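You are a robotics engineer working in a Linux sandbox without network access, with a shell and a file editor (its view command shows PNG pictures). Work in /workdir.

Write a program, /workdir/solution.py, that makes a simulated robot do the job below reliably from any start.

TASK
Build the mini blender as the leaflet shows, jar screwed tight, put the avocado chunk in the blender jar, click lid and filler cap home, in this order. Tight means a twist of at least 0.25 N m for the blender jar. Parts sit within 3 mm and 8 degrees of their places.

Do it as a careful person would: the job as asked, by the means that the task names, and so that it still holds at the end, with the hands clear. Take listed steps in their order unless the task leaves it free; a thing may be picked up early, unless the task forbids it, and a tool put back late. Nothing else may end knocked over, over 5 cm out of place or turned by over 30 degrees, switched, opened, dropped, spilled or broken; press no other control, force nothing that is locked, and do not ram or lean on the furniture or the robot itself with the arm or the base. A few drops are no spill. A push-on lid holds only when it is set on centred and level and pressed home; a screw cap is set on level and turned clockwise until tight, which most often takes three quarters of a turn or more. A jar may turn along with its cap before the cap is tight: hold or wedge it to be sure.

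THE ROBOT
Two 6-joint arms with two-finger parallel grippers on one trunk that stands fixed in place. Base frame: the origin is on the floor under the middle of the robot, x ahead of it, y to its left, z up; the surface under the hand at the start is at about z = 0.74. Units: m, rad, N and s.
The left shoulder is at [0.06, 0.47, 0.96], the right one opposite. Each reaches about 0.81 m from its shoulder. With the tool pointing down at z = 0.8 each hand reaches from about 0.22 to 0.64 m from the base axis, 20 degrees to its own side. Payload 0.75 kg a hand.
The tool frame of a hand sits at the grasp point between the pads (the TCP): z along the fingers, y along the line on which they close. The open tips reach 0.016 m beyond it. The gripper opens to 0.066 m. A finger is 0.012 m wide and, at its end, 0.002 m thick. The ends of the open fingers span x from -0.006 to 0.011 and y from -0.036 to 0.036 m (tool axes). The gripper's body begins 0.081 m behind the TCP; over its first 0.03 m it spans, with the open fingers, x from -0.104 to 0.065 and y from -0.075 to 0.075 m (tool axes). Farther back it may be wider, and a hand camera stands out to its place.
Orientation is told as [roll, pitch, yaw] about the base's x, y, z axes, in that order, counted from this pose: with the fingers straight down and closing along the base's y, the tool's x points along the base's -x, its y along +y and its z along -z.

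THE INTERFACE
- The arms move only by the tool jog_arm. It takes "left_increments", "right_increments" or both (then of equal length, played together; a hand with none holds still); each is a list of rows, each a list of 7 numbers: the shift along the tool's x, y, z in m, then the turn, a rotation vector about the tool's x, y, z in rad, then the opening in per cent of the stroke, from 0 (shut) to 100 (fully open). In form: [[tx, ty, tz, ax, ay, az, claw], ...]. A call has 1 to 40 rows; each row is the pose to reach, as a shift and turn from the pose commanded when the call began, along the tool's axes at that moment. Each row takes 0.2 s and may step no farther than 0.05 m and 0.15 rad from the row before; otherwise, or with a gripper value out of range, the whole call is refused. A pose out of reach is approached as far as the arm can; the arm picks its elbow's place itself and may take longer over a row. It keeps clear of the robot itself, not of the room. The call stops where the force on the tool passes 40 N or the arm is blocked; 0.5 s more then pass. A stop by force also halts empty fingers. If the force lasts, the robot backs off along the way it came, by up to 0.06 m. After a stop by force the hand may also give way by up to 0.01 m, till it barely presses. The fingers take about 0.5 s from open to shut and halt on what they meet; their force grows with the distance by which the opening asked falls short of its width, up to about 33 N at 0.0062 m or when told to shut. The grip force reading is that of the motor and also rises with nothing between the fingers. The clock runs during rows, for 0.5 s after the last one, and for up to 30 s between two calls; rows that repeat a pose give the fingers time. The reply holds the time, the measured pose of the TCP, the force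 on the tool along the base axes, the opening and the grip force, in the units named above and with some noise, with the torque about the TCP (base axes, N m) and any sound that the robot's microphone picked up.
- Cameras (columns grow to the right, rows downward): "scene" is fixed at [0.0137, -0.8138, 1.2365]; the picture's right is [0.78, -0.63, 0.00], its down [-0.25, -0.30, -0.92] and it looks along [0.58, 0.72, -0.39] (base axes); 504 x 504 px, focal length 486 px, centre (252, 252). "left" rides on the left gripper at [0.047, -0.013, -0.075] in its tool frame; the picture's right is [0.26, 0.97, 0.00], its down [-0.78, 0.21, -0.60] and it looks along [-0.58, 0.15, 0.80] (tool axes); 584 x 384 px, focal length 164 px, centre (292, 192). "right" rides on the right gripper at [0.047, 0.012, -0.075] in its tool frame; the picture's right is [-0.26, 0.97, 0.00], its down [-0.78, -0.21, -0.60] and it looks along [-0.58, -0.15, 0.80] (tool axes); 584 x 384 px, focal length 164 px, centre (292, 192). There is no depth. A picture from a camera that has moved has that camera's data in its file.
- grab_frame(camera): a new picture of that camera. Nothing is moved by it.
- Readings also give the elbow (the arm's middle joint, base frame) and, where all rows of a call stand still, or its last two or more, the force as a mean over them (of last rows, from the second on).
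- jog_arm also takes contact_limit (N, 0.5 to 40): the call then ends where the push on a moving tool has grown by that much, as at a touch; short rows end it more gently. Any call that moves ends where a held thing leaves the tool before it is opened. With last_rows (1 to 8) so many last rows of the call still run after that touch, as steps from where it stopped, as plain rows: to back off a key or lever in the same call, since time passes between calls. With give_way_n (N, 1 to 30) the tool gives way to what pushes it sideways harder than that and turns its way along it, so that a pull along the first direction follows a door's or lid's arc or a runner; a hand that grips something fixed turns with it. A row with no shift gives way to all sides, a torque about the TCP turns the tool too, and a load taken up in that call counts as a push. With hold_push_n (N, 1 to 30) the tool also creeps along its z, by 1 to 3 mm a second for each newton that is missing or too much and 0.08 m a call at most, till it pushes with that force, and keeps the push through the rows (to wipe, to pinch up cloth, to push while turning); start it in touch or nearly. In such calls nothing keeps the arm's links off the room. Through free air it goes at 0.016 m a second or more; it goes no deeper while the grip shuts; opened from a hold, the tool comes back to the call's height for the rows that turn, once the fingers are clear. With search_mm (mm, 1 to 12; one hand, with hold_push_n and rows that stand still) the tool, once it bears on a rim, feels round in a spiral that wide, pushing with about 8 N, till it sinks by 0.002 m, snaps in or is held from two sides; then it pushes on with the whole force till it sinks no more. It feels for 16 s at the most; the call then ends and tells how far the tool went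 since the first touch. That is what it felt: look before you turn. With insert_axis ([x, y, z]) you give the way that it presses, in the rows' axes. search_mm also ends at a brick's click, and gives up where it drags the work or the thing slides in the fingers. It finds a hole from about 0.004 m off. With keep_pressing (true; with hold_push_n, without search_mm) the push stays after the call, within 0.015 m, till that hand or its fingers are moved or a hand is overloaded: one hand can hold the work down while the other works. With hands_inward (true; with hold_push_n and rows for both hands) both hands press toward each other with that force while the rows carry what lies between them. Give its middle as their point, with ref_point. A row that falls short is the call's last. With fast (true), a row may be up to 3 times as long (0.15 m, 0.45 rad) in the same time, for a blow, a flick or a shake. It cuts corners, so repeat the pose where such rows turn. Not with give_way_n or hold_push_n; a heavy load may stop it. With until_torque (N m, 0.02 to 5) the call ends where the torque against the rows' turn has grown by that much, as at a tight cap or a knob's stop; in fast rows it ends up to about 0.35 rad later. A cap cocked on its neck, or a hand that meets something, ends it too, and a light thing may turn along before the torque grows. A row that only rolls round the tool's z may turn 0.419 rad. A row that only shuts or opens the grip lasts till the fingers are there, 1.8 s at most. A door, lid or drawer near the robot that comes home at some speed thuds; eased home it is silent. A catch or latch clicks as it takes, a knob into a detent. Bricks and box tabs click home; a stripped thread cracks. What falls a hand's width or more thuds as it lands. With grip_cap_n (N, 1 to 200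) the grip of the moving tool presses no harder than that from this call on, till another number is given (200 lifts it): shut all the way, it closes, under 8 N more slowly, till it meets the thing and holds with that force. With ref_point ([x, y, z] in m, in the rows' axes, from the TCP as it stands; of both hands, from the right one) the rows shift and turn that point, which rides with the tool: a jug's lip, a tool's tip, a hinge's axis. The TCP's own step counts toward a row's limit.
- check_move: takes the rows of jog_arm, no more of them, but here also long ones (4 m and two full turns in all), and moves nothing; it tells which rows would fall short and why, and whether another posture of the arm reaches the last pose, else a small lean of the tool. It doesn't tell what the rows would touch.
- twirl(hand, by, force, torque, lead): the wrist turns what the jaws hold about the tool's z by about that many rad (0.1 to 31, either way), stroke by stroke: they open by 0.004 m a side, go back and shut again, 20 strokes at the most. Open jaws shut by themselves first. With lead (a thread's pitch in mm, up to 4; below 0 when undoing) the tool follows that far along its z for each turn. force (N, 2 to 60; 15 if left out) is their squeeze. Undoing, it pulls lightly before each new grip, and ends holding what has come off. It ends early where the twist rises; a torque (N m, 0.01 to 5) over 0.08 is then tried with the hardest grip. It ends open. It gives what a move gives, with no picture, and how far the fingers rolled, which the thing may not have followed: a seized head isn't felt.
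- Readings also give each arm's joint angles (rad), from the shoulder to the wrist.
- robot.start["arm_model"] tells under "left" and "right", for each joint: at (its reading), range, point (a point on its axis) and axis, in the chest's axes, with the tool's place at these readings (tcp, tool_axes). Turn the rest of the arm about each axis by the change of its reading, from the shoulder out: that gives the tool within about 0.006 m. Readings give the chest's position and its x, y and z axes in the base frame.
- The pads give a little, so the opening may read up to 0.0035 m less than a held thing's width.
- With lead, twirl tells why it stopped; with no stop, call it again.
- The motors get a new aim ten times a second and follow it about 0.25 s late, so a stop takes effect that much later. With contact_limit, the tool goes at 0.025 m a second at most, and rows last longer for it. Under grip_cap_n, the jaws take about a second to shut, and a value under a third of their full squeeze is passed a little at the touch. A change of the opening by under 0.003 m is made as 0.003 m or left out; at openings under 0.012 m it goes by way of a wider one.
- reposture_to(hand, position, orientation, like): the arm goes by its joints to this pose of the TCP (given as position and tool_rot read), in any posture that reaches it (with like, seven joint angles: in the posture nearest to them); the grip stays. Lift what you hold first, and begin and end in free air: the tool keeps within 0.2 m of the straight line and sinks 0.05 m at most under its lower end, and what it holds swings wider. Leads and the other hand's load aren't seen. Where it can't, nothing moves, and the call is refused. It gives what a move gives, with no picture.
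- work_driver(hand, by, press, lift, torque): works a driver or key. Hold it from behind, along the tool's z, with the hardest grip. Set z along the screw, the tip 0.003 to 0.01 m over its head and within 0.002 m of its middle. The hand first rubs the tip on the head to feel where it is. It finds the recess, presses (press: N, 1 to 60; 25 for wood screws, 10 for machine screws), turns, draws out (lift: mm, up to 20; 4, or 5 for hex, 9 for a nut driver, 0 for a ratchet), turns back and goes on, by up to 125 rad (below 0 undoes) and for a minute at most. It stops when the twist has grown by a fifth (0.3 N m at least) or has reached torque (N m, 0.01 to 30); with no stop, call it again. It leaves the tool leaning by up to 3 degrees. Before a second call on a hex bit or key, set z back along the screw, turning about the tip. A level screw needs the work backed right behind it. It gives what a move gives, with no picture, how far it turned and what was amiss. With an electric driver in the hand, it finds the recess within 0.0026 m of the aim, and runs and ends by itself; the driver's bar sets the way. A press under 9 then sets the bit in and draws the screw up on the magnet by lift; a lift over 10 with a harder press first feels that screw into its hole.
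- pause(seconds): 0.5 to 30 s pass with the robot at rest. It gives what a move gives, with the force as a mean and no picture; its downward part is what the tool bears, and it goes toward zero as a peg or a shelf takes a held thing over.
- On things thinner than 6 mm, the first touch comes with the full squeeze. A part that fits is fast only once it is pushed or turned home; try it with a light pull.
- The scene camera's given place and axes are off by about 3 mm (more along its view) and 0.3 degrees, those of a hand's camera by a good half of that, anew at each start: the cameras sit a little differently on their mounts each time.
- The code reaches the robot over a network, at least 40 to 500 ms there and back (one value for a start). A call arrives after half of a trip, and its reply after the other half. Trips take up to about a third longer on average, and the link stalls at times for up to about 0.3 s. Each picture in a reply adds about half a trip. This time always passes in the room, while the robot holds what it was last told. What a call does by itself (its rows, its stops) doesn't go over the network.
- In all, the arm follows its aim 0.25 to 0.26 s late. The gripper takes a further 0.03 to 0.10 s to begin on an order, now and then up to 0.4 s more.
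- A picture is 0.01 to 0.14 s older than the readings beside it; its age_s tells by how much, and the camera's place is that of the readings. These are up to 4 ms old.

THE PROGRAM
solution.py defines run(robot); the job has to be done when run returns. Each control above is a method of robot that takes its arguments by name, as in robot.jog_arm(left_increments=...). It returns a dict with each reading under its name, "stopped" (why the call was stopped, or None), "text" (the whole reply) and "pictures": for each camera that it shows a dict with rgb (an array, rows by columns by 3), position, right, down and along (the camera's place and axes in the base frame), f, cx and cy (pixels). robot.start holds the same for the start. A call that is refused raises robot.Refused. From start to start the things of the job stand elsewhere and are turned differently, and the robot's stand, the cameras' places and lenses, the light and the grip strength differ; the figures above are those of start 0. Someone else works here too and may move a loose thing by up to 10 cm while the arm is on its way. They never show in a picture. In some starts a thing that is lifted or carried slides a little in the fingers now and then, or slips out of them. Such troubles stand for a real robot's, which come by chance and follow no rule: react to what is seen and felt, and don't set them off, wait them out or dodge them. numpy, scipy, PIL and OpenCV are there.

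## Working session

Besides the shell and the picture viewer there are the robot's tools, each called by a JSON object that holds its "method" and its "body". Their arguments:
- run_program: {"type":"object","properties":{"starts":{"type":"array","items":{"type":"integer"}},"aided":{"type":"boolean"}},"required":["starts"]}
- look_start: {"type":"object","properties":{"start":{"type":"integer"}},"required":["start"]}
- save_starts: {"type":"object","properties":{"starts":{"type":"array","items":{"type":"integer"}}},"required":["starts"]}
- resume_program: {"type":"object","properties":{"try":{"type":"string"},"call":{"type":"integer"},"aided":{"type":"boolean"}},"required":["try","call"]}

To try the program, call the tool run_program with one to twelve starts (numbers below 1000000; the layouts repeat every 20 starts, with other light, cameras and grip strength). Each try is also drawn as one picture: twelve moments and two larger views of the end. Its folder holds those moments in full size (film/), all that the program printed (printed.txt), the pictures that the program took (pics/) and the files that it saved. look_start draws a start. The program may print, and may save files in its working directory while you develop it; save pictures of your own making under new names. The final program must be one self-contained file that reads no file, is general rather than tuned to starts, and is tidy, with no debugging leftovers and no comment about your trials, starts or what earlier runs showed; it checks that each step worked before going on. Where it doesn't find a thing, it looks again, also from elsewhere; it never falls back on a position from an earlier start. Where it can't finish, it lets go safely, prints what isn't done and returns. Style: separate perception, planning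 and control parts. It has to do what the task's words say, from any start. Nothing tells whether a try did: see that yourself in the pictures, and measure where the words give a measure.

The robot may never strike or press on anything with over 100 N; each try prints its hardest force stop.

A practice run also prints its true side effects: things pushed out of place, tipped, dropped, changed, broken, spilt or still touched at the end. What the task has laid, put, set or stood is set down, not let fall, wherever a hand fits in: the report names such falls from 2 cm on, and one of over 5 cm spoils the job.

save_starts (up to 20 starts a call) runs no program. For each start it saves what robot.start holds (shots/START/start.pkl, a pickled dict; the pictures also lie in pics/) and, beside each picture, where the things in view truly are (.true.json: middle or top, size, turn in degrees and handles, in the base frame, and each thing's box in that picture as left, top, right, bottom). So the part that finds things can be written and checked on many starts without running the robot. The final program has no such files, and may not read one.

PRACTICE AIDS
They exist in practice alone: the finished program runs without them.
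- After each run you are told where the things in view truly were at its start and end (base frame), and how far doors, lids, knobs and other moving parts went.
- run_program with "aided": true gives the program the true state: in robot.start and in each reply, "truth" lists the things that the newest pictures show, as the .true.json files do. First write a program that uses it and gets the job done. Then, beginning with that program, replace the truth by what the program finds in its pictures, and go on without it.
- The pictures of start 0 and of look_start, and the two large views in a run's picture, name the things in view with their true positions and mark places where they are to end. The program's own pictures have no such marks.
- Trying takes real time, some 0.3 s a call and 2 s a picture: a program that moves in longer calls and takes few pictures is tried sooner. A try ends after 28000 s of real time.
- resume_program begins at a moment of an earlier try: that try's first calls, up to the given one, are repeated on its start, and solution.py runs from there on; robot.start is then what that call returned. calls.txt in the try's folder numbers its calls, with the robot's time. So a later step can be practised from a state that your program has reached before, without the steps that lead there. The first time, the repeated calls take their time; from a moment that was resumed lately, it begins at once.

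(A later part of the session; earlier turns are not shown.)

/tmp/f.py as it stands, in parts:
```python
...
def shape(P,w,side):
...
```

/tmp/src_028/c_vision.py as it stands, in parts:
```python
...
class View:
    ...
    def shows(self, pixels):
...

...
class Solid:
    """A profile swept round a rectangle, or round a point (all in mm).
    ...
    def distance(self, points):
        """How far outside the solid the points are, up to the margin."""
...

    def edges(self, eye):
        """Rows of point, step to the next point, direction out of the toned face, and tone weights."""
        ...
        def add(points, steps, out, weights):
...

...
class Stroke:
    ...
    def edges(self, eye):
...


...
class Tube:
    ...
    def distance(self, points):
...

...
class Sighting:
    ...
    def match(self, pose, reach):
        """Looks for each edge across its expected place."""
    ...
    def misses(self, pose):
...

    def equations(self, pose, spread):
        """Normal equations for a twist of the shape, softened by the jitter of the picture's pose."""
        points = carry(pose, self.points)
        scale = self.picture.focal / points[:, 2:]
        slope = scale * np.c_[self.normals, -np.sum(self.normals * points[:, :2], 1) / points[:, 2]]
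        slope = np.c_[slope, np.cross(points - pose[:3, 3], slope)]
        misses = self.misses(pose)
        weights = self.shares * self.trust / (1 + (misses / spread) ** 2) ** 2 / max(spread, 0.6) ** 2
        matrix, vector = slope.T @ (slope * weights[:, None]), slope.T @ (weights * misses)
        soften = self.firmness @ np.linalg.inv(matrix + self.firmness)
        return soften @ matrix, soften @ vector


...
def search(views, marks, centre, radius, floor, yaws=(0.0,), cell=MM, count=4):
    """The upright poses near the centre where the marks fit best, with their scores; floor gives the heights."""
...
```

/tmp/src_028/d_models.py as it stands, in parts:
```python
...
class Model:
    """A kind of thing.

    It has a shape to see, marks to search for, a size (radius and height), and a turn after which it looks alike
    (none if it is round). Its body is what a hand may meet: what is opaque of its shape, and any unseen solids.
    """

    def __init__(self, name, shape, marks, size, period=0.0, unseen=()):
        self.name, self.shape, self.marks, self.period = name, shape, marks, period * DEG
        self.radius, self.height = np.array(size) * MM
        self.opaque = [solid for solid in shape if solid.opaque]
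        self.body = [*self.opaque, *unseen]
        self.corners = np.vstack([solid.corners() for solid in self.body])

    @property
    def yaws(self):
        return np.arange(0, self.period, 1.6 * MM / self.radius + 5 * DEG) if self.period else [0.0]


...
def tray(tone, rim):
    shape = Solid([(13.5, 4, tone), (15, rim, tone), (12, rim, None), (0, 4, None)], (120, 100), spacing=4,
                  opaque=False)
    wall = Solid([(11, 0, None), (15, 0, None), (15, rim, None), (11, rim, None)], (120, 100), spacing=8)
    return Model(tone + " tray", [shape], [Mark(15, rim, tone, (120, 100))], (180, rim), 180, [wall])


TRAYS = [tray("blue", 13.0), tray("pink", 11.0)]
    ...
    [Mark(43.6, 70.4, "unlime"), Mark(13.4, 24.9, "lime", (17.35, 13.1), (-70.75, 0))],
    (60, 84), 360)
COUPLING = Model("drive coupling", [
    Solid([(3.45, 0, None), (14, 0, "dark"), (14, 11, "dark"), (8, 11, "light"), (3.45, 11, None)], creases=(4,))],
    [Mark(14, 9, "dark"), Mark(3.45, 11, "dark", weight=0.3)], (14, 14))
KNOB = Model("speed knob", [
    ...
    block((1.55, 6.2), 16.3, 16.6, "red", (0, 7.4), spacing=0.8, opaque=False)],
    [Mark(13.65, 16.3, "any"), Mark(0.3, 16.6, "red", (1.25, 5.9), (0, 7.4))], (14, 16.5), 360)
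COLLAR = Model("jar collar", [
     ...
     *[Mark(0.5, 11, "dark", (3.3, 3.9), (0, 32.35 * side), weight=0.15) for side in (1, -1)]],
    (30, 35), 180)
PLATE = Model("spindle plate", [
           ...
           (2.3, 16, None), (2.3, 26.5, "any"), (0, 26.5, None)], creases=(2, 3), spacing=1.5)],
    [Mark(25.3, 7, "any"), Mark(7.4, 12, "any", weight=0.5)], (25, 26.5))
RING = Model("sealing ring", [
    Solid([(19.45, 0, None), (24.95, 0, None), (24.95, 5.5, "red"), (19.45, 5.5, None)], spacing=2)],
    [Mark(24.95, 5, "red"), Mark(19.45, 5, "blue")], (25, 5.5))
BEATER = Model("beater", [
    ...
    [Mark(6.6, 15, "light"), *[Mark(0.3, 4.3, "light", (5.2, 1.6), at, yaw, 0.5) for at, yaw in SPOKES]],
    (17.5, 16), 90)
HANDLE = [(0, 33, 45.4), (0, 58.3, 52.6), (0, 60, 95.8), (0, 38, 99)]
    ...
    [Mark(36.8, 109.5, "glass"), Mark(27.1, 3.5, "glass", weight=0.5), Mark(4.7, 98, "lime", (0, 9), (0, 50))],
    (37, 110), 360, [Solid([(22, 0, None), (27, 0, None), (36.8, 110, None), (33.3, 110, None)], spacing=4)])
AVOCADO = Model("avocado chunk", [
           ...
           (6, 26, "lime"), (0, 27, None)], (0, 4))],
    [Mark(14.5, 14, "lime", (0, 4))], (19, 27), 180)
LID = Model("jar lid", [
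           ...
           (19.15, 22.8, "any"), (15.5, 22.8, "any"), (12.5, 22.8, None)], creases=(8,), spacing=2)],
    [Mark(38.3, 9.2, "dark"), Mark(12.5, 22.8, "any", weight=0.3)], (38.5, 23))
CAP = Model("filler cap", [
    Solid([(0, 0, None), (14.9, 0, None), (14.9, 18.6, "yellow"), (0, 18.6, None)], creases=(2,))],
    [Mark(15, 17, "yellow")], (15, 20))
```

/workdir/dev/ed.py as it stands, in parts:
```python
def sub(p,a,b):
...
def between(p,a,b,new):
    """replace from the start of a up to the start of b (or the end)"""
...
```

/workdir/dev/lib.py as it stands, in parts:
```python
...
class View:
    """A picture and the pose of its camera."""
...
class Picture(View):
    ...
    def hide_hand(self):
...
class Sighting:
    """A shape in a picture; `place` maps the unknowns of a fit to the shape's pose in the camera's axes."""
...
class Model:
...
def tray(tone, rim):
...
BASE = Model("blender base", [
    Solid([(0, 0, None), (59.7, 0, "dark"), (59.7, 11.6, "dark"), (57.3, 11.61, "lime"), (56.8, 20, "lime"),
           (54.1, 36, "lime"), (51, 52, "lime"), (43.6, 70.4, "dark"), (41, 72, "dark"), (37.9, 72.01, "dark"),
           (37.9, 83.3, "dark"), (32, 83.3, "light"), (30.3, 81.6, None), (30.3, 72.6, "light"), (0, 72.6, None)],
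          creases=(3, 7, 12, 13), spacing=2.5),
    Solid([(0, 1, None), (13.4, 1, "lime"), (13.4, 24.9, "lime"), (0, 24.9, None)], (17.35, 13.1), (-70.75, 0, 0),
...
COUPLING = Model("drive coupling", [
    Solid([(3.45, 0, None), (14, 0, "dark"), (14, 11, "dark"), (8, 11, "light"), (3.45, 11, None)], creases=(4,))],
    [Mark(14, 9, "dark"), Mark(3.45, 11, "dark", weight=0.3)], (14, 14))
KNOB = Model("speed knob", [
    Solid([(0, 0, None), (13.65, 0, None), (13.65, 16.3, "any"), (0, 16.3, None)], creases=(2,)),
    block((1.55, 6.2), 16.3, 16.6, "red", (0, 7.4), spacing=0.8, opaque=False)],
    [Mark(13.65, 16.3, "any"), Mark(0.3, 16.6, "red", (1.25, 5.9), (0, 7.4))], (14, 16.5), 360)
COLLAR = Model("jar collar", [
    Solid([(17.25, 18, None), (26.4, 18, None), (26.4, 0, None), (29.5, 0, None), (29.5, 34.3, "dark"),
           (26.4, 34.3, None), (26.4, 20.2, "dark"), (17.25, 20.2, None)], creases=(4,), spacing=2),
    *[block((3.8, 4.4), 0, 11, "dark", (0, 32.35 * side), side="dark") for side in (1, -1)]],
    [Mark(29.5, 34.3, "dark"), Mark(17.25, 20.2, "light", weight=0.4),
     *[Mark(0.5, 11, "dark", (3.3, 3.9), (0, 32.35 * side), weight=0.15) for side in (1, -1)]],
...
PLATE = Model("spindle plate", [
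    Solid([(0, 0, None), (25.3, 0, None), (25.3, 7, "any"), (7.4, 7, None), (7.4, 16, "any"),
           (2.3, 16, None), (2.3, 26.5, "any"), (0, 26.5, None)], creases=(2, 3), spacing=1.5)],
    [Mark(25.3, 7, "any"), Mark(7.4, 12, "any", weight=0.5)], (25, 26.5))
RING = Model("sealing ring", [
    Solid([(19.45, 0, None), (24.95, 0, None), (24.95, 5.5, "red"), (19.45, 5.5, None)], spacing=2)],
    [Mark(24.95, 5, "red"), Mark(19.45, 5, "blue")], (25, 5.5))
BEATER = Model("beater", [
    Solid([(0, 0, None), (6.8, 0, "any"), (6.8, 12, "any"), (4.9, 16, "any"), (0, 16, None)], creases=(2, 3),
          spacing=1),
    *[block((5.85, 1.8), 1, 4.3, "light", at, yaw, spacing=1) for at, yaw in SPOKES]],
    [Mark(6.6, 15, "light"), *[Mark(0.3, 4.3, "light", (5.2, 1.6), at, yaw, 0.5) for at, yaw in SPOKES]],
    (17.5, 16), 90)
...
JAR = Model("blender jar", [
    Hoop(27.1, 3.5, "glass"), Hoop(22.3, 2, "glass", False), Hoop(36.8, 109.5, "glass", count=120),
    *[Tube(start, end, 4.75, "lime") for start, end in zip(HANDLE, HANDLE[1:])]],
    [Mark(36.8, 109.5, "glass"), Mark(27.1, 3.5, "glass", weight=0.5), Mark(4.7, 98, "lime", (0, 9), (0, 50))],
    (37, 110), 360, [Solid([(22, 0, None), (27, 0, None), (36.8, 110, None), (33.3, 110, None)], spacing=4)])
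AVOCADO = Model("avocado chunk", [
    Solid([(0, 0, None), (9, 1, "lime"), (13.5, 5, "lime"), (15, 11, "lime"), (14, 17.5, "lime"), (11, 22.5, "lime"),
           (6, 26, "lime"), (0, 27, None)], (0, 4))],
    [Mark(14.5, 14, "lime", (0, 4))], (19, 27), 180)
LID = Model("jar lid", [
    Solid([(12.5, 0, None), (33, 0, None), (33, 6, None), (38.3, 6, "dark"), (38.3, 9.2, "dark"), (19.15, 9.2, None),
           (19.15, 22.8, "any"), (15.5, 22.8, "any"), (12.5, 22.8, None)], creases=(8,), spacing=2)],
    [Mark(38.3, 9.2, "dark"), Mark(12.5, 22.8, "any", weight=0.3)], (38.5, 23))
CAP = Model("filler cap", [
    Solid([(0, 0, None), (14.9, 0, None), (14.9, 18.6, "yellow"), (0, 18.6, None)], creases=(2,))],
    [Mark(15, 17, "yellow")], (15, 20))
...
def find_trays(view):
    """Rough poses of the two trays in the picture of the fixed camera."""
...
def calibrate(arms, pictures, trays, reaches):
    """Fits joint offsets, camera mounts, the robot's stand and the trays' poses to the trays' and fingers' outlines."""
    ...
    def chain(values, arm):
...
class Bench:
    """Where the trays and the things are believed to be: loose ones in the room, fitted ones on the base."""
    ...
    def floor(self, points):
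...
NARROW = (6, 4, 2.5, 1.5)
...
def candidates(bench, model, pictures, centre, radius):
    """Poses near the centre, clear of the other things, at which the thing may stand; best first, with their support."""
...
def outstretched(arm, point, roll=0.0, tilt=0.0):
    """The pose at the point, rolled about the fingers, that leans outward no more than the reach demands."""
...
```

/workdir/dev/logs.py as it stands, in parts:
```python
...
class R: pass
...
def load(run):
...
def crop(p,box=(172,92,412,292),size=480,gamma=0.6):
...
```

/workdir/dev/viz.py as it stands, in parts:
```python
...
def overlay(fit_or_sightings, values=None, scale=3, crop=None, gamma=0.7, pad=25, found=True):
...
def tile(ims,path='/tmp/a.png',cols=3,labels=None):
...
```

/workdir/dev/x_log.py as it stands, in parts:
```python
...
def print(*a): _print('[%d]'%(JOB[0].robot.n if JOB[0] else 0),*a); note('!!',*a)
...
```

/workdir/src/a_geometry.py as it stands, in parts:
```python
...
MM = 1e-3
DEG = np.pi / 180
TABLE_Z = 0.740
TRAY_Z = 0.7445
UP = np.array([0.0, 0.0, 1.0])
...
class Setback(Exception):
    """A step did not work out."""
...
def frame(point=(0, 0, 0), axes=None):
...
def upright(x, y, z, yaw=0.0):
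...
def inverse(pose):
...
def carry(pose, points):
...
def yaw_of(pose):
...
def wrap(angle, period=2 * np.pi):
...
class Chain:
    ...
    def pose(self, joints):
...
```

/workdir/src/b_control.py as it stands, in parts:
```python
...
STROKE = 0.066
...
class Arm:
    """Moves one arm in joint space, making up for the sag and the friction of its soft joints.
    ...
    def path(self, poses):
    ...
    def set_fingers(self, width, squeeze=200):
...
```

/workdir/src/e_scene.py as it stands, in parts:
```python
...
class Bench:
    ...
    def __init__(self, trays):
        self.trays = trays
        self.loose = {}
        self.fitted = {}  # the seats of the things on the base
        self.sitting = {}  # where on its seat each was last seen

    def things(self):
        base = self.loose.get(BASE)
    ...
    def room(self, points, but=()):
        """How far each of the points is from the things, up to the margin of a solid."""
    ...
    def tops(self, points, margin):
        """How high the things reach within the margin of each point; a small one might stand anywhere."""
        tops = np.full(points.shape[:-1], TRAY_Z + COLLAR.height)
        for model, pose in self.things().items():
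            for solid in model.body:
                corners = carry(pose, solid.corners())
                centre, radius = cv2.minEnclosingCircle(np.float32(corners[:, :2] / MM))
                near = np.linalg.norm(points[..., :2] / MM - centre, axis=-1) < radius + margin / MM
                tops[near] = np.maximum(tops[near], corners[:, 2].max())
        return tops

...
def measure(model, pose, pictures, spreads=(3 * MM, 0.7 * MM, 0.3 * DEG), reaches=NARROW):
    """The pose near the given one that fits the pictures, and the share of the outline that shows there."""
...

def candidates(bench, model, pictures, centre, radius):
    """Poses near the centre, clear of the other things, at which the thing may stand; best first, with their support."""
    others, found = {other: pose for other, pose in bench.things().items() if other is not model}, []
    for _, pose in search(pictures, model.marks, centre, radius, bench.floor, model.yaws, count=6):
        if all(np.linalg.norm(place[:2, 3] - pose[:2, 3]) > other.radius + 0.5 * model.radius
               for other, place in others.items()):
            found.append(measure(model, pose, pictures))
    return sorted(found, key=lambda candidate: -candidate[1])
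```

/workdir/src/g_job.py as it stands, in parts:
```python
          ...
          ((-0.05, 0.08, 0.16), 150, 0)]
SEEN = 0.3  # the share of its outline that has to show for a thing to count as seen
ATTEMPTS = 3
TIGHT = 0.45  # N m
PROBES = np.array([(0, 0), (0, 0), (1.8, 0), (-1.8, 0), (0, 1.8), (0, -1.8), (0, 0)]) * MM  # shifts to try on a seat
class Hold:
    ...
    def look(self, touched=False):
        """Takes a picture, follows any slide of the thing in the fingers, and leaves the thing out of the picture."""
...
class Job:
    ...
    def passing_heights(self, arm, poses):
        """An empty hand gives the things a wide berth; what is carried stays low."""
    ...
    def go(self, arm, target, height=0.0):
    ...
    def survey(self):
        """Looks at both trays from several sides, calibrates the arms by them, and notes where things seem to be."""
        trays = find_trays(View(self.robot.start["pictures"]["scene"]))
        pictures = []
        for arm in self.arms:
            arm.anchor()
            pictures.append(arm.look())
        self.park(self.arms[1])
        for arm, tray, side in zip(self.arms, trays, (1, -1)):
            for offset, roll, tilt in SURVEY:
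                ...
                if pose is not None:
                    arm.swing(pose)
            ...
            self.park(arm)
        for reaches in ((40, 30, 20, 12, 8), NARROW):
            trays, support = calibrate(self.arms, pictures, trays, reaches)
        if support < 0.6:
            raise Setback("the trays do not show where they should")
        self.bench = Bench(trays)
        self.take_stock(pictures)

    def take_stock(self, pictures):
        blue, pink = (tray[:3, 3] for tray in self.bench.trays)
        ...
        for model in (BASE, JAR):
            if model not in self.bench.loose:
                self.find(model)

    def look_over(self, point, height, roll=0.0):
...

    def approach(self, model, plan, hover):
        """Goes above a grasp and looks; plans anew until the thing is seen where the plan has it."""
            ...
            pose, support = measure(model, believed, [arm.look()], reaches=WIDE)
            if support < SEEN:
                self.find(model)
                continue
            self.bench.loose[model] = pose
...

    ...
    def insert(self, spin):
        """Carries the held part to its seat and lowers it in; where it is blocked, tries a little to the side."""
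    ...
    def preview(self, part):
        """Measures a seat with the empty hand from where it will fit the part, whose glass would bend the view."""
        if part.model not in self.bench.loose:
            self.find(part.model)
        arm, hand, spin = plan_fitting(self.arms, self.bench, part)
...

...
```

```bash
cd /workdir && for s in 2 4 7 18; do grep -c "heard" runs/032_start$s/notes.txt; done; cat dev/viz.py; ls runs/0{24,25,26,27,28,32}_*/log.pkl; cat > dev/sv.py <<'EOF'
from logs import *
NAMES={'drive coupling':COUPLING,'speed knob':KNOB,'jar collar':COLLAR,'spindle plate':PLATE,'sealing ring':RING,'blunt beater':BEATER,'jar lid':LID,'filler cap':CAP,'mini blender base':BASE,'blender jar':JAR,'avocado chunk':AVOCADO}
TNAME={m:n for n,m in NAMES.items()}; MODELS={m.name:m for m in NAMES.values()}
def true_pose(m,truth,b):
    n=TNAME[m]
    if n not in truth: return None
    t=truth[n]; shift=b.trays[0][:2,3]-truth['blue drying tray']['centre'][:2]; z=t['centre'][2]-t['size'][2]/2; f=b.floor(np.array(t['centre']))
    return upright(*(shift+t['centre'][:2]),f if abs(z-f)<2*MM else z,(t['yaw']+90)*DEG)@frame((0.021*(m is BASE),-0.016*(m is JAR),0))
def survey(run):
    """calibrated pictures of a run, and a bench with the trays"""
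    L,pics=load(run); c=[c for c in L['cps'] if c['bench']['trays']][0]; b=Bench(c['bench']['trays']); r=R(); r.start=L['start']; arms=[]
    for h,s in zip(('left','right'),c['arms']):
        a=Arm(r,h); a.chain=copy.copy(a.chain); a.chain.__dict__.update(s['chain']); a.mount=s['mount']; arms.append(a)
    for p in pics: p.arm=arms[p.arm.side=='right']; p.hide_hand()
    return L,pics,arms,b
RUNS=['025_start1','025_start3','027_start6','028_start9','028_start10','032_start2','032_start4','032_start7','032_start18','024_start0']
EOF
cat > dev/f1.py <<'EOF'
from sv import *
import time
for run in RUNS:
    L,pics,arms,b=survey(run); S=[p for p in pics if p.tag=='Look']; truth=S[-1].truth; t0=time.time(); out=[]
    blue, pink = (tray[:3, 3] for tray in b.trays)
    for centre,models in [((blue + pink) / 2, [BASE]), (pink, [JAR, LID, AVOCADO, CAP]),(blue, [COLLAR, RING, COUPLING, KNOB, PLATE, BEATER])]:
        near=[p for p in S if np.linalg.norm(p.pose[:2,3]-centre[:2])<0.25]
        for m in models:
            c=candidates(b,m,near,centre,0.23); T=true_pose(m,truth,b)
            ok=[i for i,(P,s) in enumerate(c) if T is not None and np.linalg.norm(P[:2,3]-T[:2,3])<0.006 and (not m.period or abs(wrap(yaw_of(P)-yaw_of(T),m.period))<0.3)]
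            wrong=max([s for i,(P,s) in enumerate(c) if i not in ok] or [0])
            out.append('%s %s/%02d'%(m.name.split()[-1][:4],'%02d'%(100*c[ok[0]][1]) if ok else '--' if T is not None else '??',100*wrong))
            if T is not None: b.loose[m]=T
    print(run[4:],len(S),' '.join(out),'%.0fs'%(time.time()-t0))
EOF
cd dev && python3 f1.py
```

```text
5
5
5
5
import numpy as np, cv2
def overlay(fit_or_sightings, values=None, scale=3, crop=None, gamma=0.7, pad=25, found=True):
    ss=getattr(fit_or_sightings,'sightings',fit_or_sightings)
    values=getattr(fit_or_sightings,'values',values)
    by={}
    for s in ss: by.setdefault(id(s.picture),[]).append(s)
    out=[]
    for L in by.values():
        p=L[0].picture; im=(255*(p.rgb.clip(0,255)/255)**gamma).astype(np.uint8)
        O=[s.outline(s.place(values)) for s in L]; px=np.vstack([o[1] for o in O])
        if crop is None:
            if not len(px): continue
            a=np.maximum(px.min(0)-pad,0).astype(int); b=np.minimum(px.max(0)+pad,[584,384]).astype(int)
        else: a=np.array(crop[:2]); b=np.array(crop[2:])
        if (b<=a).any(): continue
        sc=scale if scale<20 else scale/max(b-a)
        im=cv2.resize(im[a[1]:b[1],a[0]:b[0]],None,fx=sc,fy=sc,interpolation=cv2.INTER_CUBIC)
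        cl=cv2.resize(p.clear[a[1]:b[1],a[0]:b[0]],(im.shape[1],im.shape[0]),interpolation=cv2.INTER_NEAREST)
        im[cv2.morphologyEx(cl,cv2.MORPH_GRADIENT,np.ones((2,2),np.uint8))>0]=(0,200,255)
        for s,o in zip(L,O):
            for u in o[1]: cv2.circle(im,tuple(np.rint(((u-a+0.5)*sc-0.5)).astype(int)),1,(255,0,255),-1)
            if found and hasattr(s,'found'):
                for u,t in zip(s.found,s.trust):
                    if t>0.3:
                        c=np.rint((u-a+0.5)*sc-0.5).astype(int)
                        if 0<=c[0]<im.shape[1] and 0<=c[1]<im.shape[0]: im[c[1],c[0]]=(0,255,0)
        out.append(im)
    return out
def tile(ims,path='/tmp/a.png',cols=3,labels=None):
    h=max(i.shape[0] for i in ims); w=max(i.shape[1] for i in ims); cols=min(cols,len(ims))
    W=np.zeros((h*((len(ims)+cols-1)//cols),w*cols,3),np.uint8)
    for k,i in enumerate(ims):
        y,x=k//cols*h,k%cols*w; W[y:y+i.shape[0],x:x+i.shape[1]]=i
        cv2.putText(W,str(labels[k] if labels else k),(x+3,y+14),0,0.5,(255,255,0),1)
    cv2.imwrite(path,W[...,::-1])
def scatter(series,xl,yl,size=(260,220),label='',grid=(1,5)):
    im=np.full((size[1],size[0],3),255,np.uint8); X=lambda x:int((x-xl[0])/(xl[1]-xl[0])*size[0]); Y=lambda y:int((yl[1]-y)/(yl[1]-yl[0])*size[1])
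    for x in np.arange(np.ceil(xl[0]/grid[0])*grid[0],xl[1],grid[0]): cv2.line(im,(X(x),0),(X(x),size[1]),(120,)*3 if abs(x)<1e-9 else (225,)*3)
    for y in np.arange(np.ceil(yl[0]/grid[1])*grid[1],yl[1],grid[1]): cv2.line(im,(0,Y(y)),(size[0],Y(y)),(120,)*3 if abs(y)<1e-9 else (225,)*3)
    for (x,y),c in zip(series,[(0,0,255),(255,0,0),(0,160,0),(0,0,0),(200,0,200)]):
        for a,b in zip(x,y): cv2.circle(im,(X(a),Y(b)),1,c,-1)
    cv2.rectangle(im,(0,0),(size[0]-1,size[1]-1),(0,0,0)); cv2.putText(im,label,(30,14),0,0.45,(0,0,0),1); return im
runs/024_start0/log.pkl
runs/025_start1/log.pkl
runs/025_start2/log.pkl
runs/025_start3/log.pkl
runs/025_start4/log.pkl
runs/027_start1/log.pkl
runs/027_start2/log.pkl
runs/027_start4/log.pkl
runs/027_start6/log.pkl
runs/027_start7/log.pkl
runs/027_start9/log.pkl
runs/028_start10/log.pkl
runs/028_start18/log.pkl
runs/028_start2/log.pkl
runs/028_start4/log.pkl
runs/028_start7/log.pkl
runs/028_start9/log.pkl
runs/032_start18/log.pkl
runs/032_start2/log.pkl
runs/032_start4/log.pkl
runs/032_start7/log.pkl
start1 16 base 65/10 jar 62/09 lid 78/14 chun 65/49 cap 93/45 coll 58/37 ring 100/47 coup 98/49 knob 78/41 plat 91/15 beat 79/33 35s
start3 16 base 67/10 jar 66/08 lid 85/15 chun 60/49 cap 99/47 coll 48/33 ring 100/44 coup 95/54 knob 82/42 plat 85/29 beat 75/37 39s
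start6 16 base 76/14 jar 68/10 lid 89/23 chun 63/51 cap 96/31 coll 55/31 ring 99/46 coup 97/42 knob 94/39 plat 92/38 beat 56/34 48s
start9 16 base 69/10 jar 60/09 lid 78/15 chun --/64 cap 96/48 coll 67/35 ring 100/55 coup 98/38 knob 93/47 plat 94/42 beat 63/47 35s
start10 32 base 54/11 jar 75/10 lid 87/13 chun 69/53 cap 94/42 coll 59/28 ring 99/50 coup 99/26 knob 86/45 plat 90/34 beat 73/40 54s
start2 16 base 69/09 jar 73/11 lid 79/14 chun --/63 cap 95/41 coll 47/20 ring 100/41 coup 94/32 knob 78/36 plat 88/28 beat 72/27 41s
start4 16 base 71/12 jar 73/07 lid 91/17 chun 71/57 cap 89/50 coll 58/33 ring 100/48 coup 99/22 knob 95/39 plat 92/40 beat 83/37 31s
start7 16 base 71/11 jar 76/15 lid 89/19 chun 62/54 cap 93/36 coll --/48 ring 100/46 coup 95/31 knob 82/48 plat 90/33 beat 59/32 32s
start18 16 base 71/11 jar 66/13 lid 83/17 chun 69/48 cap 95/48 coll 54/32 ring 100/41 coup 98/32 knob 82/41 plat 88/15 beat 74/30 30s
start0 16 base 69/09 jar 67/08 lid 81/12 chun 70/52 cap 98/51 coll 52/33 ring 100/41 coup 92/20 knob 78/37 plat 89/32 beat 57/27 30sls: cannot access 'runs/026_*/log.pkl': No such file or directory
```

```bash
cd /workdir/dev && cat > f2.py <<'EOF'
from sv import *
ims=[];lab=[]
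for run,m in (('028_start9',AVOCADO),('032_start2',AVOCADO),('032_start7',COLLAR)):
    L,pics,arms,b=survey(run); S=[p for p in pics if p.tag=='Look']; truth=S[-1].truth
    centre=b.trays[m is AVOCADO][:3,3]; near=[p for p in S if np.linalg.norm(p.pose[:2,3]-centre[:2])<0.25]
    T=true_pose(m,truth,b); print(run,truth[TNAME[m]])
    for P,s in candidates(b,m,near,centre,0.23)[:3]: print('%.2f'%s,1000*(P[:3,3]-T[:3,3]),wrap(yaw_of(P)-yaw_of(T),m.period)/DEG)
    near.sort(key=lambda p:np.linalg.norm(p.pose[:3,3]-T[:3,3]))
    for p in near[:4]:
        s=Sighting(p,m.shape,lambda v,p=p:inverse(p.pose)@T); o=overlay([s],None,330,pad=15,found=False)
        if o: ims+=o; lab.append(run[4:]+' %d'%p.index)
tile(ims,cols=4,labels=lab)
EOF
python3 f2.py
```

```text
028_start9 {'name': 'avocado chunk', 'centre': [0.314, -0.141, 0.757], 'size': [0.038, 0.03, 0.027], 'yaw': 121.0, 'tilt': 0, 'foot_top_z': [0.744, 0.771]}
0.64 [ 2.2 -0.8 -1.6] -17.228873130068447
0.51 [ 70.9 150.9  -4.4] 64.96791779232402
0.45 [ -26.3 -123.9    0.9] -47.371847340762244
032_start2 {'name': 'avocado chunk', 'centre': [0.332, -0.224, 0.757], 'size': [0.038, 0.03, 0.027], 'yaw': 109.0, 'tilt': 0, 'foot_top_z': [0.744, 0.771]}
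0.64 [-0.2 -0.4 -0.8] -18.407908345050995
0.50 [ -54.6 -112.     0.9] 75.4085659092739
0.35 [ 65.2 135.5  -4.7] -81.01168497811074
032_start7 {'name': 'jar collar', 'centre': [0.4, 0.097, 0.762], 'size': [0.074, 0.059, 0.035], 'yaw': -30.0, 'tilt': 0, 'foot_top_z': [0.744, 0.78]}
0.48 [-0.8  0.3 -0.6] 78.53406118466728
0.40 [210.1 145.   -4.7] -71.43183088228413
0.27 [140.9 100.8  -0.3] -46.256002995905654
```

View /tmp/a.png

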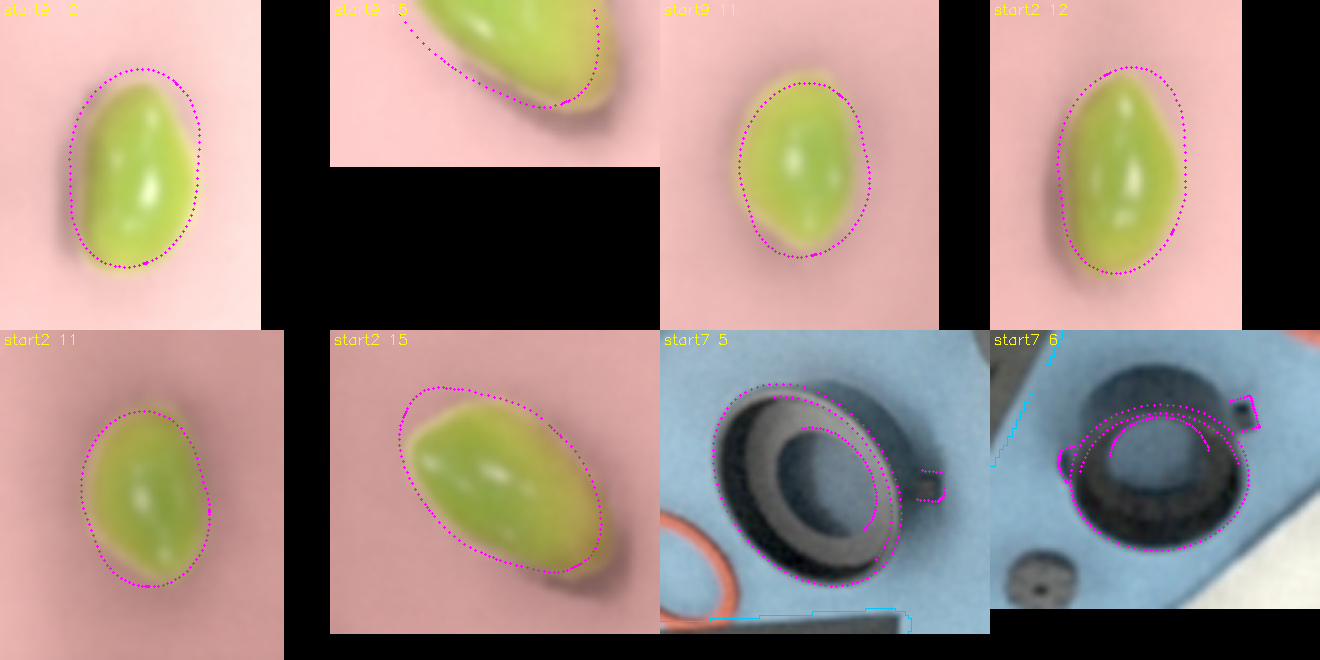

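```bash
cd /workdir/dev && cat > f3.py <<'EOF'
from sv import *
ims=[];lab=[]
for run,idx in (('032_start7',(2,17)),('032_start18',(3,18))):
    L,pics,arms,b=survey(run)
    for i in idx: ims.append(crop(pics[i],(42,20,542,350),750,0.8)); lab.append(run+' %d'%i)
tile(ims,cols=2,labels=lab)
EOF
python3 f3.py
```

```text
(no output)
```

View /tmp/a.png

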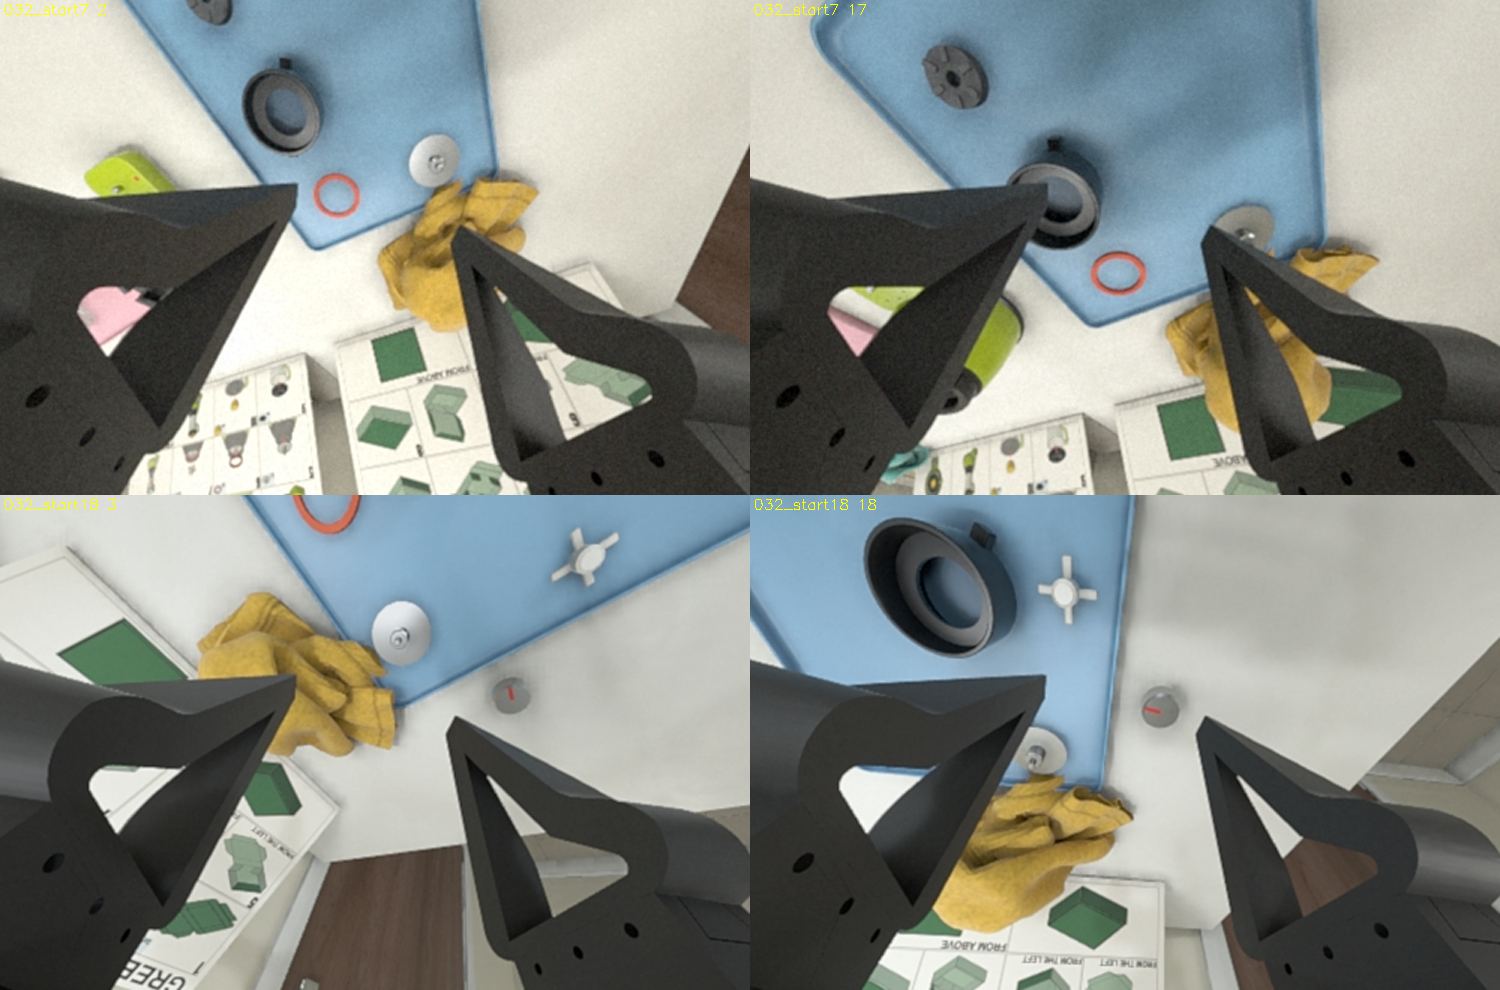

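```bash
cd /workdir/dev && grep -h "cal " ../runs/0{27,28,32}_*/notes.txt | awk '{printf "%s ", $3}'; echo; cat > f4.py <<'EOF'
from sv import *
import glob,pickle
for s in range(20):
    st=pickle.load(open('/workdir/shots/%d/start.pkl'%s,'rb')); import json
    t={x['name']:x for x in json.load(open(glob.glob('/workdir/shots/%d/pics/*scene.true.json'%s)[0]))['things'] if 'centre' in x}
    T=find_trays(View(st['pictures']['scene']))
    print(s,' '.join('%s %.0f'%(1000*(P[:2,3]-t[n]['centre'][:2]),wrap(yaw_of(P)/DEG-t[n]['yaw']-90,180)) if n in t else '?' for P,n in zip(T,('blue drying tray','pink drying tray'))),end=' | ')
EOF
python3 f4.py
```

```text
0.07 0.83 0.31 0.80 0.12 0.86 0.12 0.82 0.09 0.75 0.14 0.85 0.16 0.44 0.86 0.89 0.25 0.78 0.30 0.83 0.12 0.87 0.08 0.78 0.14 0.84 0.26 0.78 0.31 0.82 0.12 0.83 0.09 0.77 
0 [3.8 1.8] 0 [2.8 2.8] 1 | 1 [8.8 6.8] 3 [1.8 6.8] -1 | 2 [ -6.2 -28.2] 3 [ -1.2 -15.2] 0 | 3 [-1.2 -8.2] 0 [-1.2 -4.2] 0 | 4 [13.8 -8.2] 3 [ 4.8 -2.2] -1 | 5 [-6.2  6.8] 3 [-2.2  0.8] 2 | 6 [-1.2 11.8] 0 [ 1.8 14.8] 0 | 7 [-1.2  1.8] 0 [ 0.8 -5.2] 4 | 8 [-1.2  6.8] 3 [8.8 6.8] 0 | 9 [  3.8 -13.2] 0 [-0.2 -5.2] 0 | 10 [  3.8 -18.2] 3 [-2.2 -8.2] -1 | 11 [-11.2  21.8] -3 [-16.2  30.8] 1 | 12 [-6.2 -3.2] 3 [-1.2 -0.2] 2 | 13 [-6.2  6.8] 0 [ 4.8 -2.2] -1 | 14 [3.8 6.8] -3 [ 5.8 -5.2] -1 | 15 [-1.2 -3.2] 3 [-1.2  4.8] 0 | 16 [-6.2  1.8] 0 [-3.2 -3.2] 2 | 17 [  3.8 -13.2] 3 [ 3.8 -9.2] 1 | 18 [3.8 6.8] -3 [0.8 5.8] -1 | 19 [-1.2  1.8] 3 [  7.8 -11.2] -2 | 
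```

```bash
cd /workdir/dev && cat > f5.py <<'EOF'
from sv import *
import time
def fresh(run):
    L,pics=load(run); r=R(); r.start=L['start']; arms=[Arm(r,h) for h in('left','right')]; S=[p for p in pics if p.tag=='Look'][:16]
    for p in S: p.arm=arms[p.arm.side=='right']; p.hide_hand()
    return L,arms,S
if __name__=='__main__':
  for run,off in (('028_start10',(0,0)),('032_start7',(0.0,0.035)),('032_start18',(-0.02,0.03)),('032_start2',(0.02,-0.01))):
    for sched in (((40, 30, 20, 12, 8), NARROW,(20,12,8,6,4,2.5,1.5)),((60,45,30,30,20,20),(20,12,12,8,8,6,4),(4,2.5,1.5))):
        L,arms,S=fresh(run); trays=[frame((*off,0))@T for T in find_trays(View(L['start']['pictures']['scene']))]; out=[]; t0=time.time()
        for reaches in sched:
            trays,s=calibrate(arms,S,trays,reaches); out.append('%.2f'%s)
        print(run,out,[1000*T[:2,3] for T in trays],'%.0fs'%(time.time()-t0))
EOF
python3 f5.py
```

```text
028_start10 ['0.16', '0.44', '0.91'] [array([408.9, 343.9]), array([393.6, -99. ])] 9s
028_start10 ['0.21', '0.33', '0.86'] [array([408.8, 343.9]), array([393.6, -99. ])] 9s
032_start7 ['0.08', '0.63', '0.92'] [array([402.3, 145.1]), array([ 398.5, -304.6])] 7s
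032_start7 ['0.05', '0.32', '0.91'] [array([402.3, 145.1]), array([ 398.5, -304.6])] 9s
032_start18 ['0.24', '0.64', '0.91'] [array([503.5, 297.7]), array([ 467.5, -127. ])] 9s
032_start18 ['0.20', '0.40', '0.86'] [array([503.4, 297.7]), array([ 467.5, -126.9])] 9s
032_start2 ['0.27', '0.78', '0.89'] [array([405. , 147.5]), array([ 385.7, -285.5])] 9s
032_start2 ['0.18', '0.38', '0.89'] [array([405. , 147.4]), array([ 385.7, -285.5])] 10s
```

```bash
cd /workdir && cat > /tmp/e2.py <<'EOF'
import sys; sys.path.insert(0,'/workdir/dev')
from ed import *
D='src/d_models.py'
sub(D,'''    It has a shape to see, marks to search for, a size (radius and height), and a turn after which it looks alike
    (none if it is round). Its body is what a hand may meet: what is opaque of its shape, and any unseen solids.
    """

    def __init__(self, name, shape, marks, size, period=0.0, unseen=()):
        self.name, self.shape, self.marks, self.period = name, shape, marks, period * DEG
''','''    It has a shape to see, marks to search for, a size (radius and height), a share of its outline that makes sure
    it is there, and a turn after which it looks alike (none if it is round). Its body is what a hand may meet: what
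    is opaque of its shape, and any unseen solids.
    """

    def __init__(self, name, shape, marks, size, sure, period=0.0, unseen=()):
        self.name, self.shape, self.marks, self.sure, self.period = name, shape, marks, sure, period * DEG
''')
for a,b in (('(180, rim), 180,','(180, rim), 0.7, 180,'),('(60, 84), 360)','(60, 84), 0.3, 360)'),('(14, 14))','(14, 14), 0.68)'),('(14, 16.5), 360)','(14, 16.5), 0.56, 360)'),
  ('(30, 35), 180)','(30, 35), 0.4, 180)'),('(25, 26.5))','(25, 26.5), 0.56)'),('(25, 5.5))','(25, 5.5), 0.7)'),('(17.5, 16), 90)','(17.5, 16), 0.45, 90)'),
  ('(37, 110), 360, [Solid([(22, 0, None), (27, 0, None), (36.8, 110, None), (33.3, 110, None)], spacing=4)])','(37, 110), 0.33, 360, [Solid([(22, 0, None), (27, 0, None), (36.8, 110, None), (33.3, 110, None)], spacing=4)])'),
  ('(19, 27), 180)','(19, 27), 0.35, 180)'),('(38.5, 23))','(38.5, 23), 0.45)'),('(15, 20))','(15, 20), 0.68)')): sub(D,a,b)
E='src/e_scene.py'
sub(E,'''        self.sitting = {}  # where on its seat each was last seen
''','''        self.sitting = {}  # where on its seat each was last seen
        self.lost = set()  # things that are not where they were
''')
sub(E,'''        """How high the things reach within the margin of each point; a small one might stand anywhere."""
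        tops = np.full(points.shape[:-1], TRAY_Z + COLLAR.height)
''','''        """How high the things reach within the margin of each point; a small or a lost one might stand anywhere."""
        strays = [model.height for model in (COLLAR, *self.lost)]
        strays += [pose[2, 3] + model.height for model, pose in self.fitted.items() if BASE in self.lost]
        tops = np.full(points.shape[:-1], TRAY_Z + max(strays))
''')
between(E,'def candidates(',None,'''def best_turn(model, pose, pictures):
    """The pose turned about the thing's axis so that the most of its outline shows."""
    def shown(turned):
        return sum(Sighting(picture, model.shape, None).evidence(inverse(picture.pose) @ turned)
                   for picture in pictures)

    return max((pose @ upright(0, 0, 0, yaw) for yaw in model.yaws), key=shown)


def candidates(bench, model, pictures, centre, radius):
    """Poses near the centre, clear of the other things, at which the thing may stand; best first, with their support."""
    others, found = {other: pose for other, pose in bench.things().items() if other is not model}, []
    for _, pose in search(pictures, model.marks, centre, radius, bench.floor, model.yaws, count=6):
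        apart = all(np.linalg.norm(place[:2, 3] - pose[:2, 3]) > other.radius + 0.5 * model.radius
                    for other, place in others.items())
        if apart and bench.room(carry(pose, [model.height / 2 * UP]), [model, *TRAYS])[0] > 7 * MM:
            near = sorted(pictures, key=lambda picture: np.linalg.norm(picture.pose[:3, 3] - pose[:3, 3]))
            pose, support = measure(model, pose, near[:6])
            if model in (COLLAR, KNOB) and support > 0.7 * model.sure:
                pose, support = measure(model, best_turn(model, pose, near[:6]), near[:6])
            found.append((pose, support))
    return sorted(found, key=lambda candidate: -candidate[1])
''')
sub('src/c_vision.py','''    def equations(self, pose, spread):''','''    def evidence(self, pose):
        """How much of the outline lies near edges."""
        self.match(pose, 2.5)
        return np.sum(self.shares * self.trust / (1 + (self.misses(pose) / 1.5) ** 2))

    def equations(self, pose, spread):''')
G='src/g_job.py'
sub(G,'''        for reaches in ((40, 30, 20, 12, 8), NARROW):
            trays, support = calibrate(self.arms, pictures, trays, reaches)
        if support < 0.6:
            raise Setback("the trays do not show where they should")
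        self.bench = Bench(trays)
        self.take_stock(pictures)
''','''        for reaches in ((40, 30, 20, 12, 8), (20, 12, 8, 6, 4, 2.5), NARROW):
            trays, support = calibrate(self.arms, pictures, trays, reaches)
        if support < TRAYS[0].sure:
            raise Setback("the trays do not show where they should")
        self.bench = Bench(trays)
        blue, pink = (tray[:3, 3] for tray in trays)
        for centre, models in (((blue + pink) / 2, [BASE]), (pink, PINK_THINGS), (blue, BLUE_THINGS)):
            self.take_stock(models, pictures, centre, 0.25)
        self.bench.lost = {BASE, JAR} - set(self.bench.loose)
        for model in list(self.bench.lost):
            self.find(model)
''')
between(G,'    def take_stock(self','    def approach(','''    def take_stock(self, models, pictures, centre, radius):
        """Notes where those of the things are that clearly show near the centre."""
        near = [picture for picture in pictures if np.linalg.norm(picture.pose[:2, 3] - centre[:2]) < 0.25]
        for model in models:
            for pose, support in candidates(self.bench, model, near, centre, radius)[:1]:
                if support > model.sure:
                    self.bench.loose[model] = pose
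                    self.bench.lost.discard(model)

    def look_over(self, point, height, rolls):
        """Pictures from at least that height above the point, as far as they are within reach."""
        arm = self.hold.arm if self.hold else min(self.arms, key=lambda arm: distance(arm, point))
        if self.hold is None and arm.width < STROKE - 3 * MM:
            arm.set_fingers(STROKE)
        pictures = []
        for roll in rolls:
            pose = outstretched(arm, np.r_[point[:2], TABLE_Z + height], roll * DEG)
            if pose is not None:
                pose = outstretched(arm, np.r_[point[:2], max(pose[2, 3], *self.passing_heights(arm, [pose]))],
                                    roll * DEG)
            if pose is not None:
                self.go(arm, pose)
                pictures.append(self.hold.look() if self.hold else arm.look())
        return pictures

    def find(self, model):
        """Looks for a thing, first where it was last believed to be, then ever farther from there."""
        bench = self.bench
        blue, pink = (tray[:3, 3] for tray in bench.trays)
        last = bench.loose.pop(model, frame(pink if model in PINK_THINGS else blue))[:3, 3]
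        bench.lost.add(model)
        spots = [np.array([x, y, TABLE_Z]) for x in blue[0] + np.array([-0.1, 0.07])
                 for y in np.arange(pink[1] - 0.15, blue[1] + 0.25, 0.15)]
        for spot in [last] + sorted(spots, key=lambda spot: np.linalg.norm(spot - last)):
            pictures = self.look_over(spot, 0.14, (0, 100, -100))
            neighbours = [other for other, pose in bench.loose.items()
                          if other is not BASE and np.linalg.norm(pose[:2, 3] - spot[:2]) < 0.22]
            self.take_stock(neighbours, pictures, spot, 0.12)
            for pose, support in candidates(bench, model, pictures, spot, 0.15)[:2]:
                if support > 0.7 * model.sure and model in bench.lost:
                    self.take_stock([model], self.look_over(pose[:3, 3], 0.1, (-50, 50)), pose[:3, 3], 0.02)
            if model not in bench.lost:
                return
        raise Setback(f"the {model.name} is not to be found")

''')
sub(G,'''            if model not in self.bench.loose:
                self.find(model)
            believed''','''            if model not in self.bench.loose or model in self.bench.lost:
                self.find(model)
            believed''')
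sub(G,'''            if support < SEEN:
                self.find(model)
                continue''','''            if support < model.sure:
                self.bench.lost.add(model)
                continue''')
sub(G,'''        if part.model not in self.bench.loose:
            self.find(part.model)''','''        if part.model not in self.bench.loose or part.model in self.bench.lost:
            self.find(part.model)''')
sub(G,'SEEN = 0.3 ','''BLUE_THINGS = [COLLAR, RING, COUPLING, PLATE, KNOB, BEATER]
PINK_THINGS = [JAR, LID, CAP, AVOCADO]
SEEN = 0.3 ''')
sub(G,'TIGHT = 0.45','TIGHT = 0.5')
EOF
python3 /tmp/e2.py && python3 dev/build.py && cd dev && sed -i 's/\[JAR, LID, AVOCADO, CAP\]/PINK_THINGS/; s/\[COLLAR, RING, COUPLING, KNOB, PLATE, BEATER\]/BLUE_THINGS/; s/centre,0.23/centre,0.25/; s/)<0.3)\]/)<0.4)]/' f1.py && sed -i "s/S=\[p for p in pics if p.tag=='Look'\];/S=[p for p in pics if p.tag=='Look'][:16];/" f1.py && python3 f1.py
```

```text
start1 16 base 63/10 jar 65/19 lid 78/21 cap 91/37 chun 64/00 coll 61/43 ring 100/47 coup 98/49 plat 92/23 knob 78/37 beat 76/39 41s
start3 16 base 68/09 jar 68/07 lid 85/22 cap 99/39 chun 52/00 coll 50/32 ring 100/45 coup 96/53 plat 87/33 knob 81/35 beat 74/38 40s
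start6 16 base 76/11 jar 67/10 lid 89/23 cap 96/35 chun 56/00 coll 52/29 ring 99/46 coup 96/27 plat 93/32 knob 93/39 beat 57/33 43s
start9 16 base 69/11 jar 62/10 lid 77/13 cap 96/31 chun 63/00 coll 68/37 ring 100/59 coup 98/44 plat 95/31 knob 90/53 beat 63/46 37s
start10 16 base 57/10 jar 80/12 lid 88/17 cap 93/38 chun 68/00 coll 59/39 ring 100/51 coup 98/35 plat 88/33 knob 87/49 beat 71/39 38s
start2 16 base 71/08 jar 76/10 lid 79/12 cap 93/35 chun 60/00 coll 47/21 ring 100/42 coup 94/31 plat 88/26 knob 78/36 beat 71/26 31s
start4 16 base 71/10 jar 76/08 lid 92/17 cap 86/32 chun 70/00 coll 60/40 ring 100/50 coup 99/39 plat 93/17 knob 97/36 beat 83/45 35s
start7 16 base 73/10 jar 78/14 lid 88/28 cap 92/38 chun 59/00 coll 51/45 ring 100/46 coup 94/38 plat 92/31 knob 84/44 beat 60/30 36s
start18 16 base 75/10 jar 68/13 lid 83/20 cap 93/38 chun 65/00 coll 51/30 ring 100/44 coup 98/30 plat 88/22 knob 83/36 beat 74/29 33s
start0 16 base 75/09 jar 70/08 lid 81/14 cap 98/32 chun 69/00 coll 48/34 ring 100/42 coup 90/25 plat 89/28 knob 81/50 beat 57/26 30s
```

```bash
cd /workdir/dev && cat > f6.py <<'EOF'
from sv import *
import collections
m=MODELS[sys.argv[1]]
shape=eval(sys.argv[2]) if len(sys.argv)>2 else m.shape
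m.shape=shape
acc=collections.defaultdict(lambda:np.zeros(5)); ims=[]
for run in RUNS:
    L,pics,arms,b=survey(run); S=[p for p in pics if p.tag=='Look'][:16]; T=true_pose(m,S[-1].truth,b)
    near=sorted(S,key=lambda p:np.linalg.norm(p.pose[:3,3]-T[:3,3]))[:6]
    P,s=measure(m,T,near); print('%.2f'%s,1000*(P[:3,3]-T[:3,3]),end=' ')
    for k,p in enumerate(near):
        g=Sighting(p,shape,lambda v,p=p:inverse(p.pose)@P); loc=inverse(p.pose)@P; g.match(loc,1.5); miss=g.misses(loc); eye=inverse(loc)[:3,3]
        for pt,sh,tr,mi in zip(g.points,g.shares,g.trust,miss):
            key=(round(1000*pt[2]/2)*2,round(1000*np.hypot(*pt[:2])),'near' if pt[:2]@eye[:2]>0 else 'far')
            acc[key]+=sh*np.array([1,min(2*tr,1)*(abs(mi)<1),tr,tr*mi,tr*mi*mi])
        if k==1: ims+=overlay([g],None,300,pad=12)
print()
tot=sum(v[0] for v in acc.values())
for k,v in sorted(acc.items()):
    if v[0]>0.012*tot: print(k,'share %.2f support %.2f bias %.2f px'%(v[0]/tot,v[1]/v[0],v[3]/max(v[2],1e-9)))
tile(ims,cols=5)
EOF
python3 f6.py "jar collar"
```

```text
0.61 [-0.3 -0.2  0.3] 0.52 [ 0.3  0.1 -0.3] 0.54 [-0.5 -0.7 -1. ] 0.66 [ 0.1 -0.1  0.7] 0.59 [ 0.1 -0.7 -0.1] 0.46 [-1.2  0.1 -1.8] 0.60 [-0.  -0.1 -0.1] 0.52 [-0.3  0.2 -0.1] 0.55 [ 0.1 -0.5 -1. ] 0.48 [-0.4  0.2 -0.4] 
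(0, 37, 'near') share 0.01 support 0.83 bias 0.69 px
(12, 37, 'far') share 0.01 support 0.68 bias -0.31 px
(12, 37, 'near') share 0.02 support 0.92 bias 0.03 px
(20, 17, 'near') share 0.12 support 0.40 bias -0.34 px
(34, 26, 'near') share 0.18 support 0.25 bias 0.27 px
(34, 30, 'far') share 0.27 support 0.76 bias 0.32 px
(34, 30, 'near') share 0.32 support 0.57 bias 0.10 px
```

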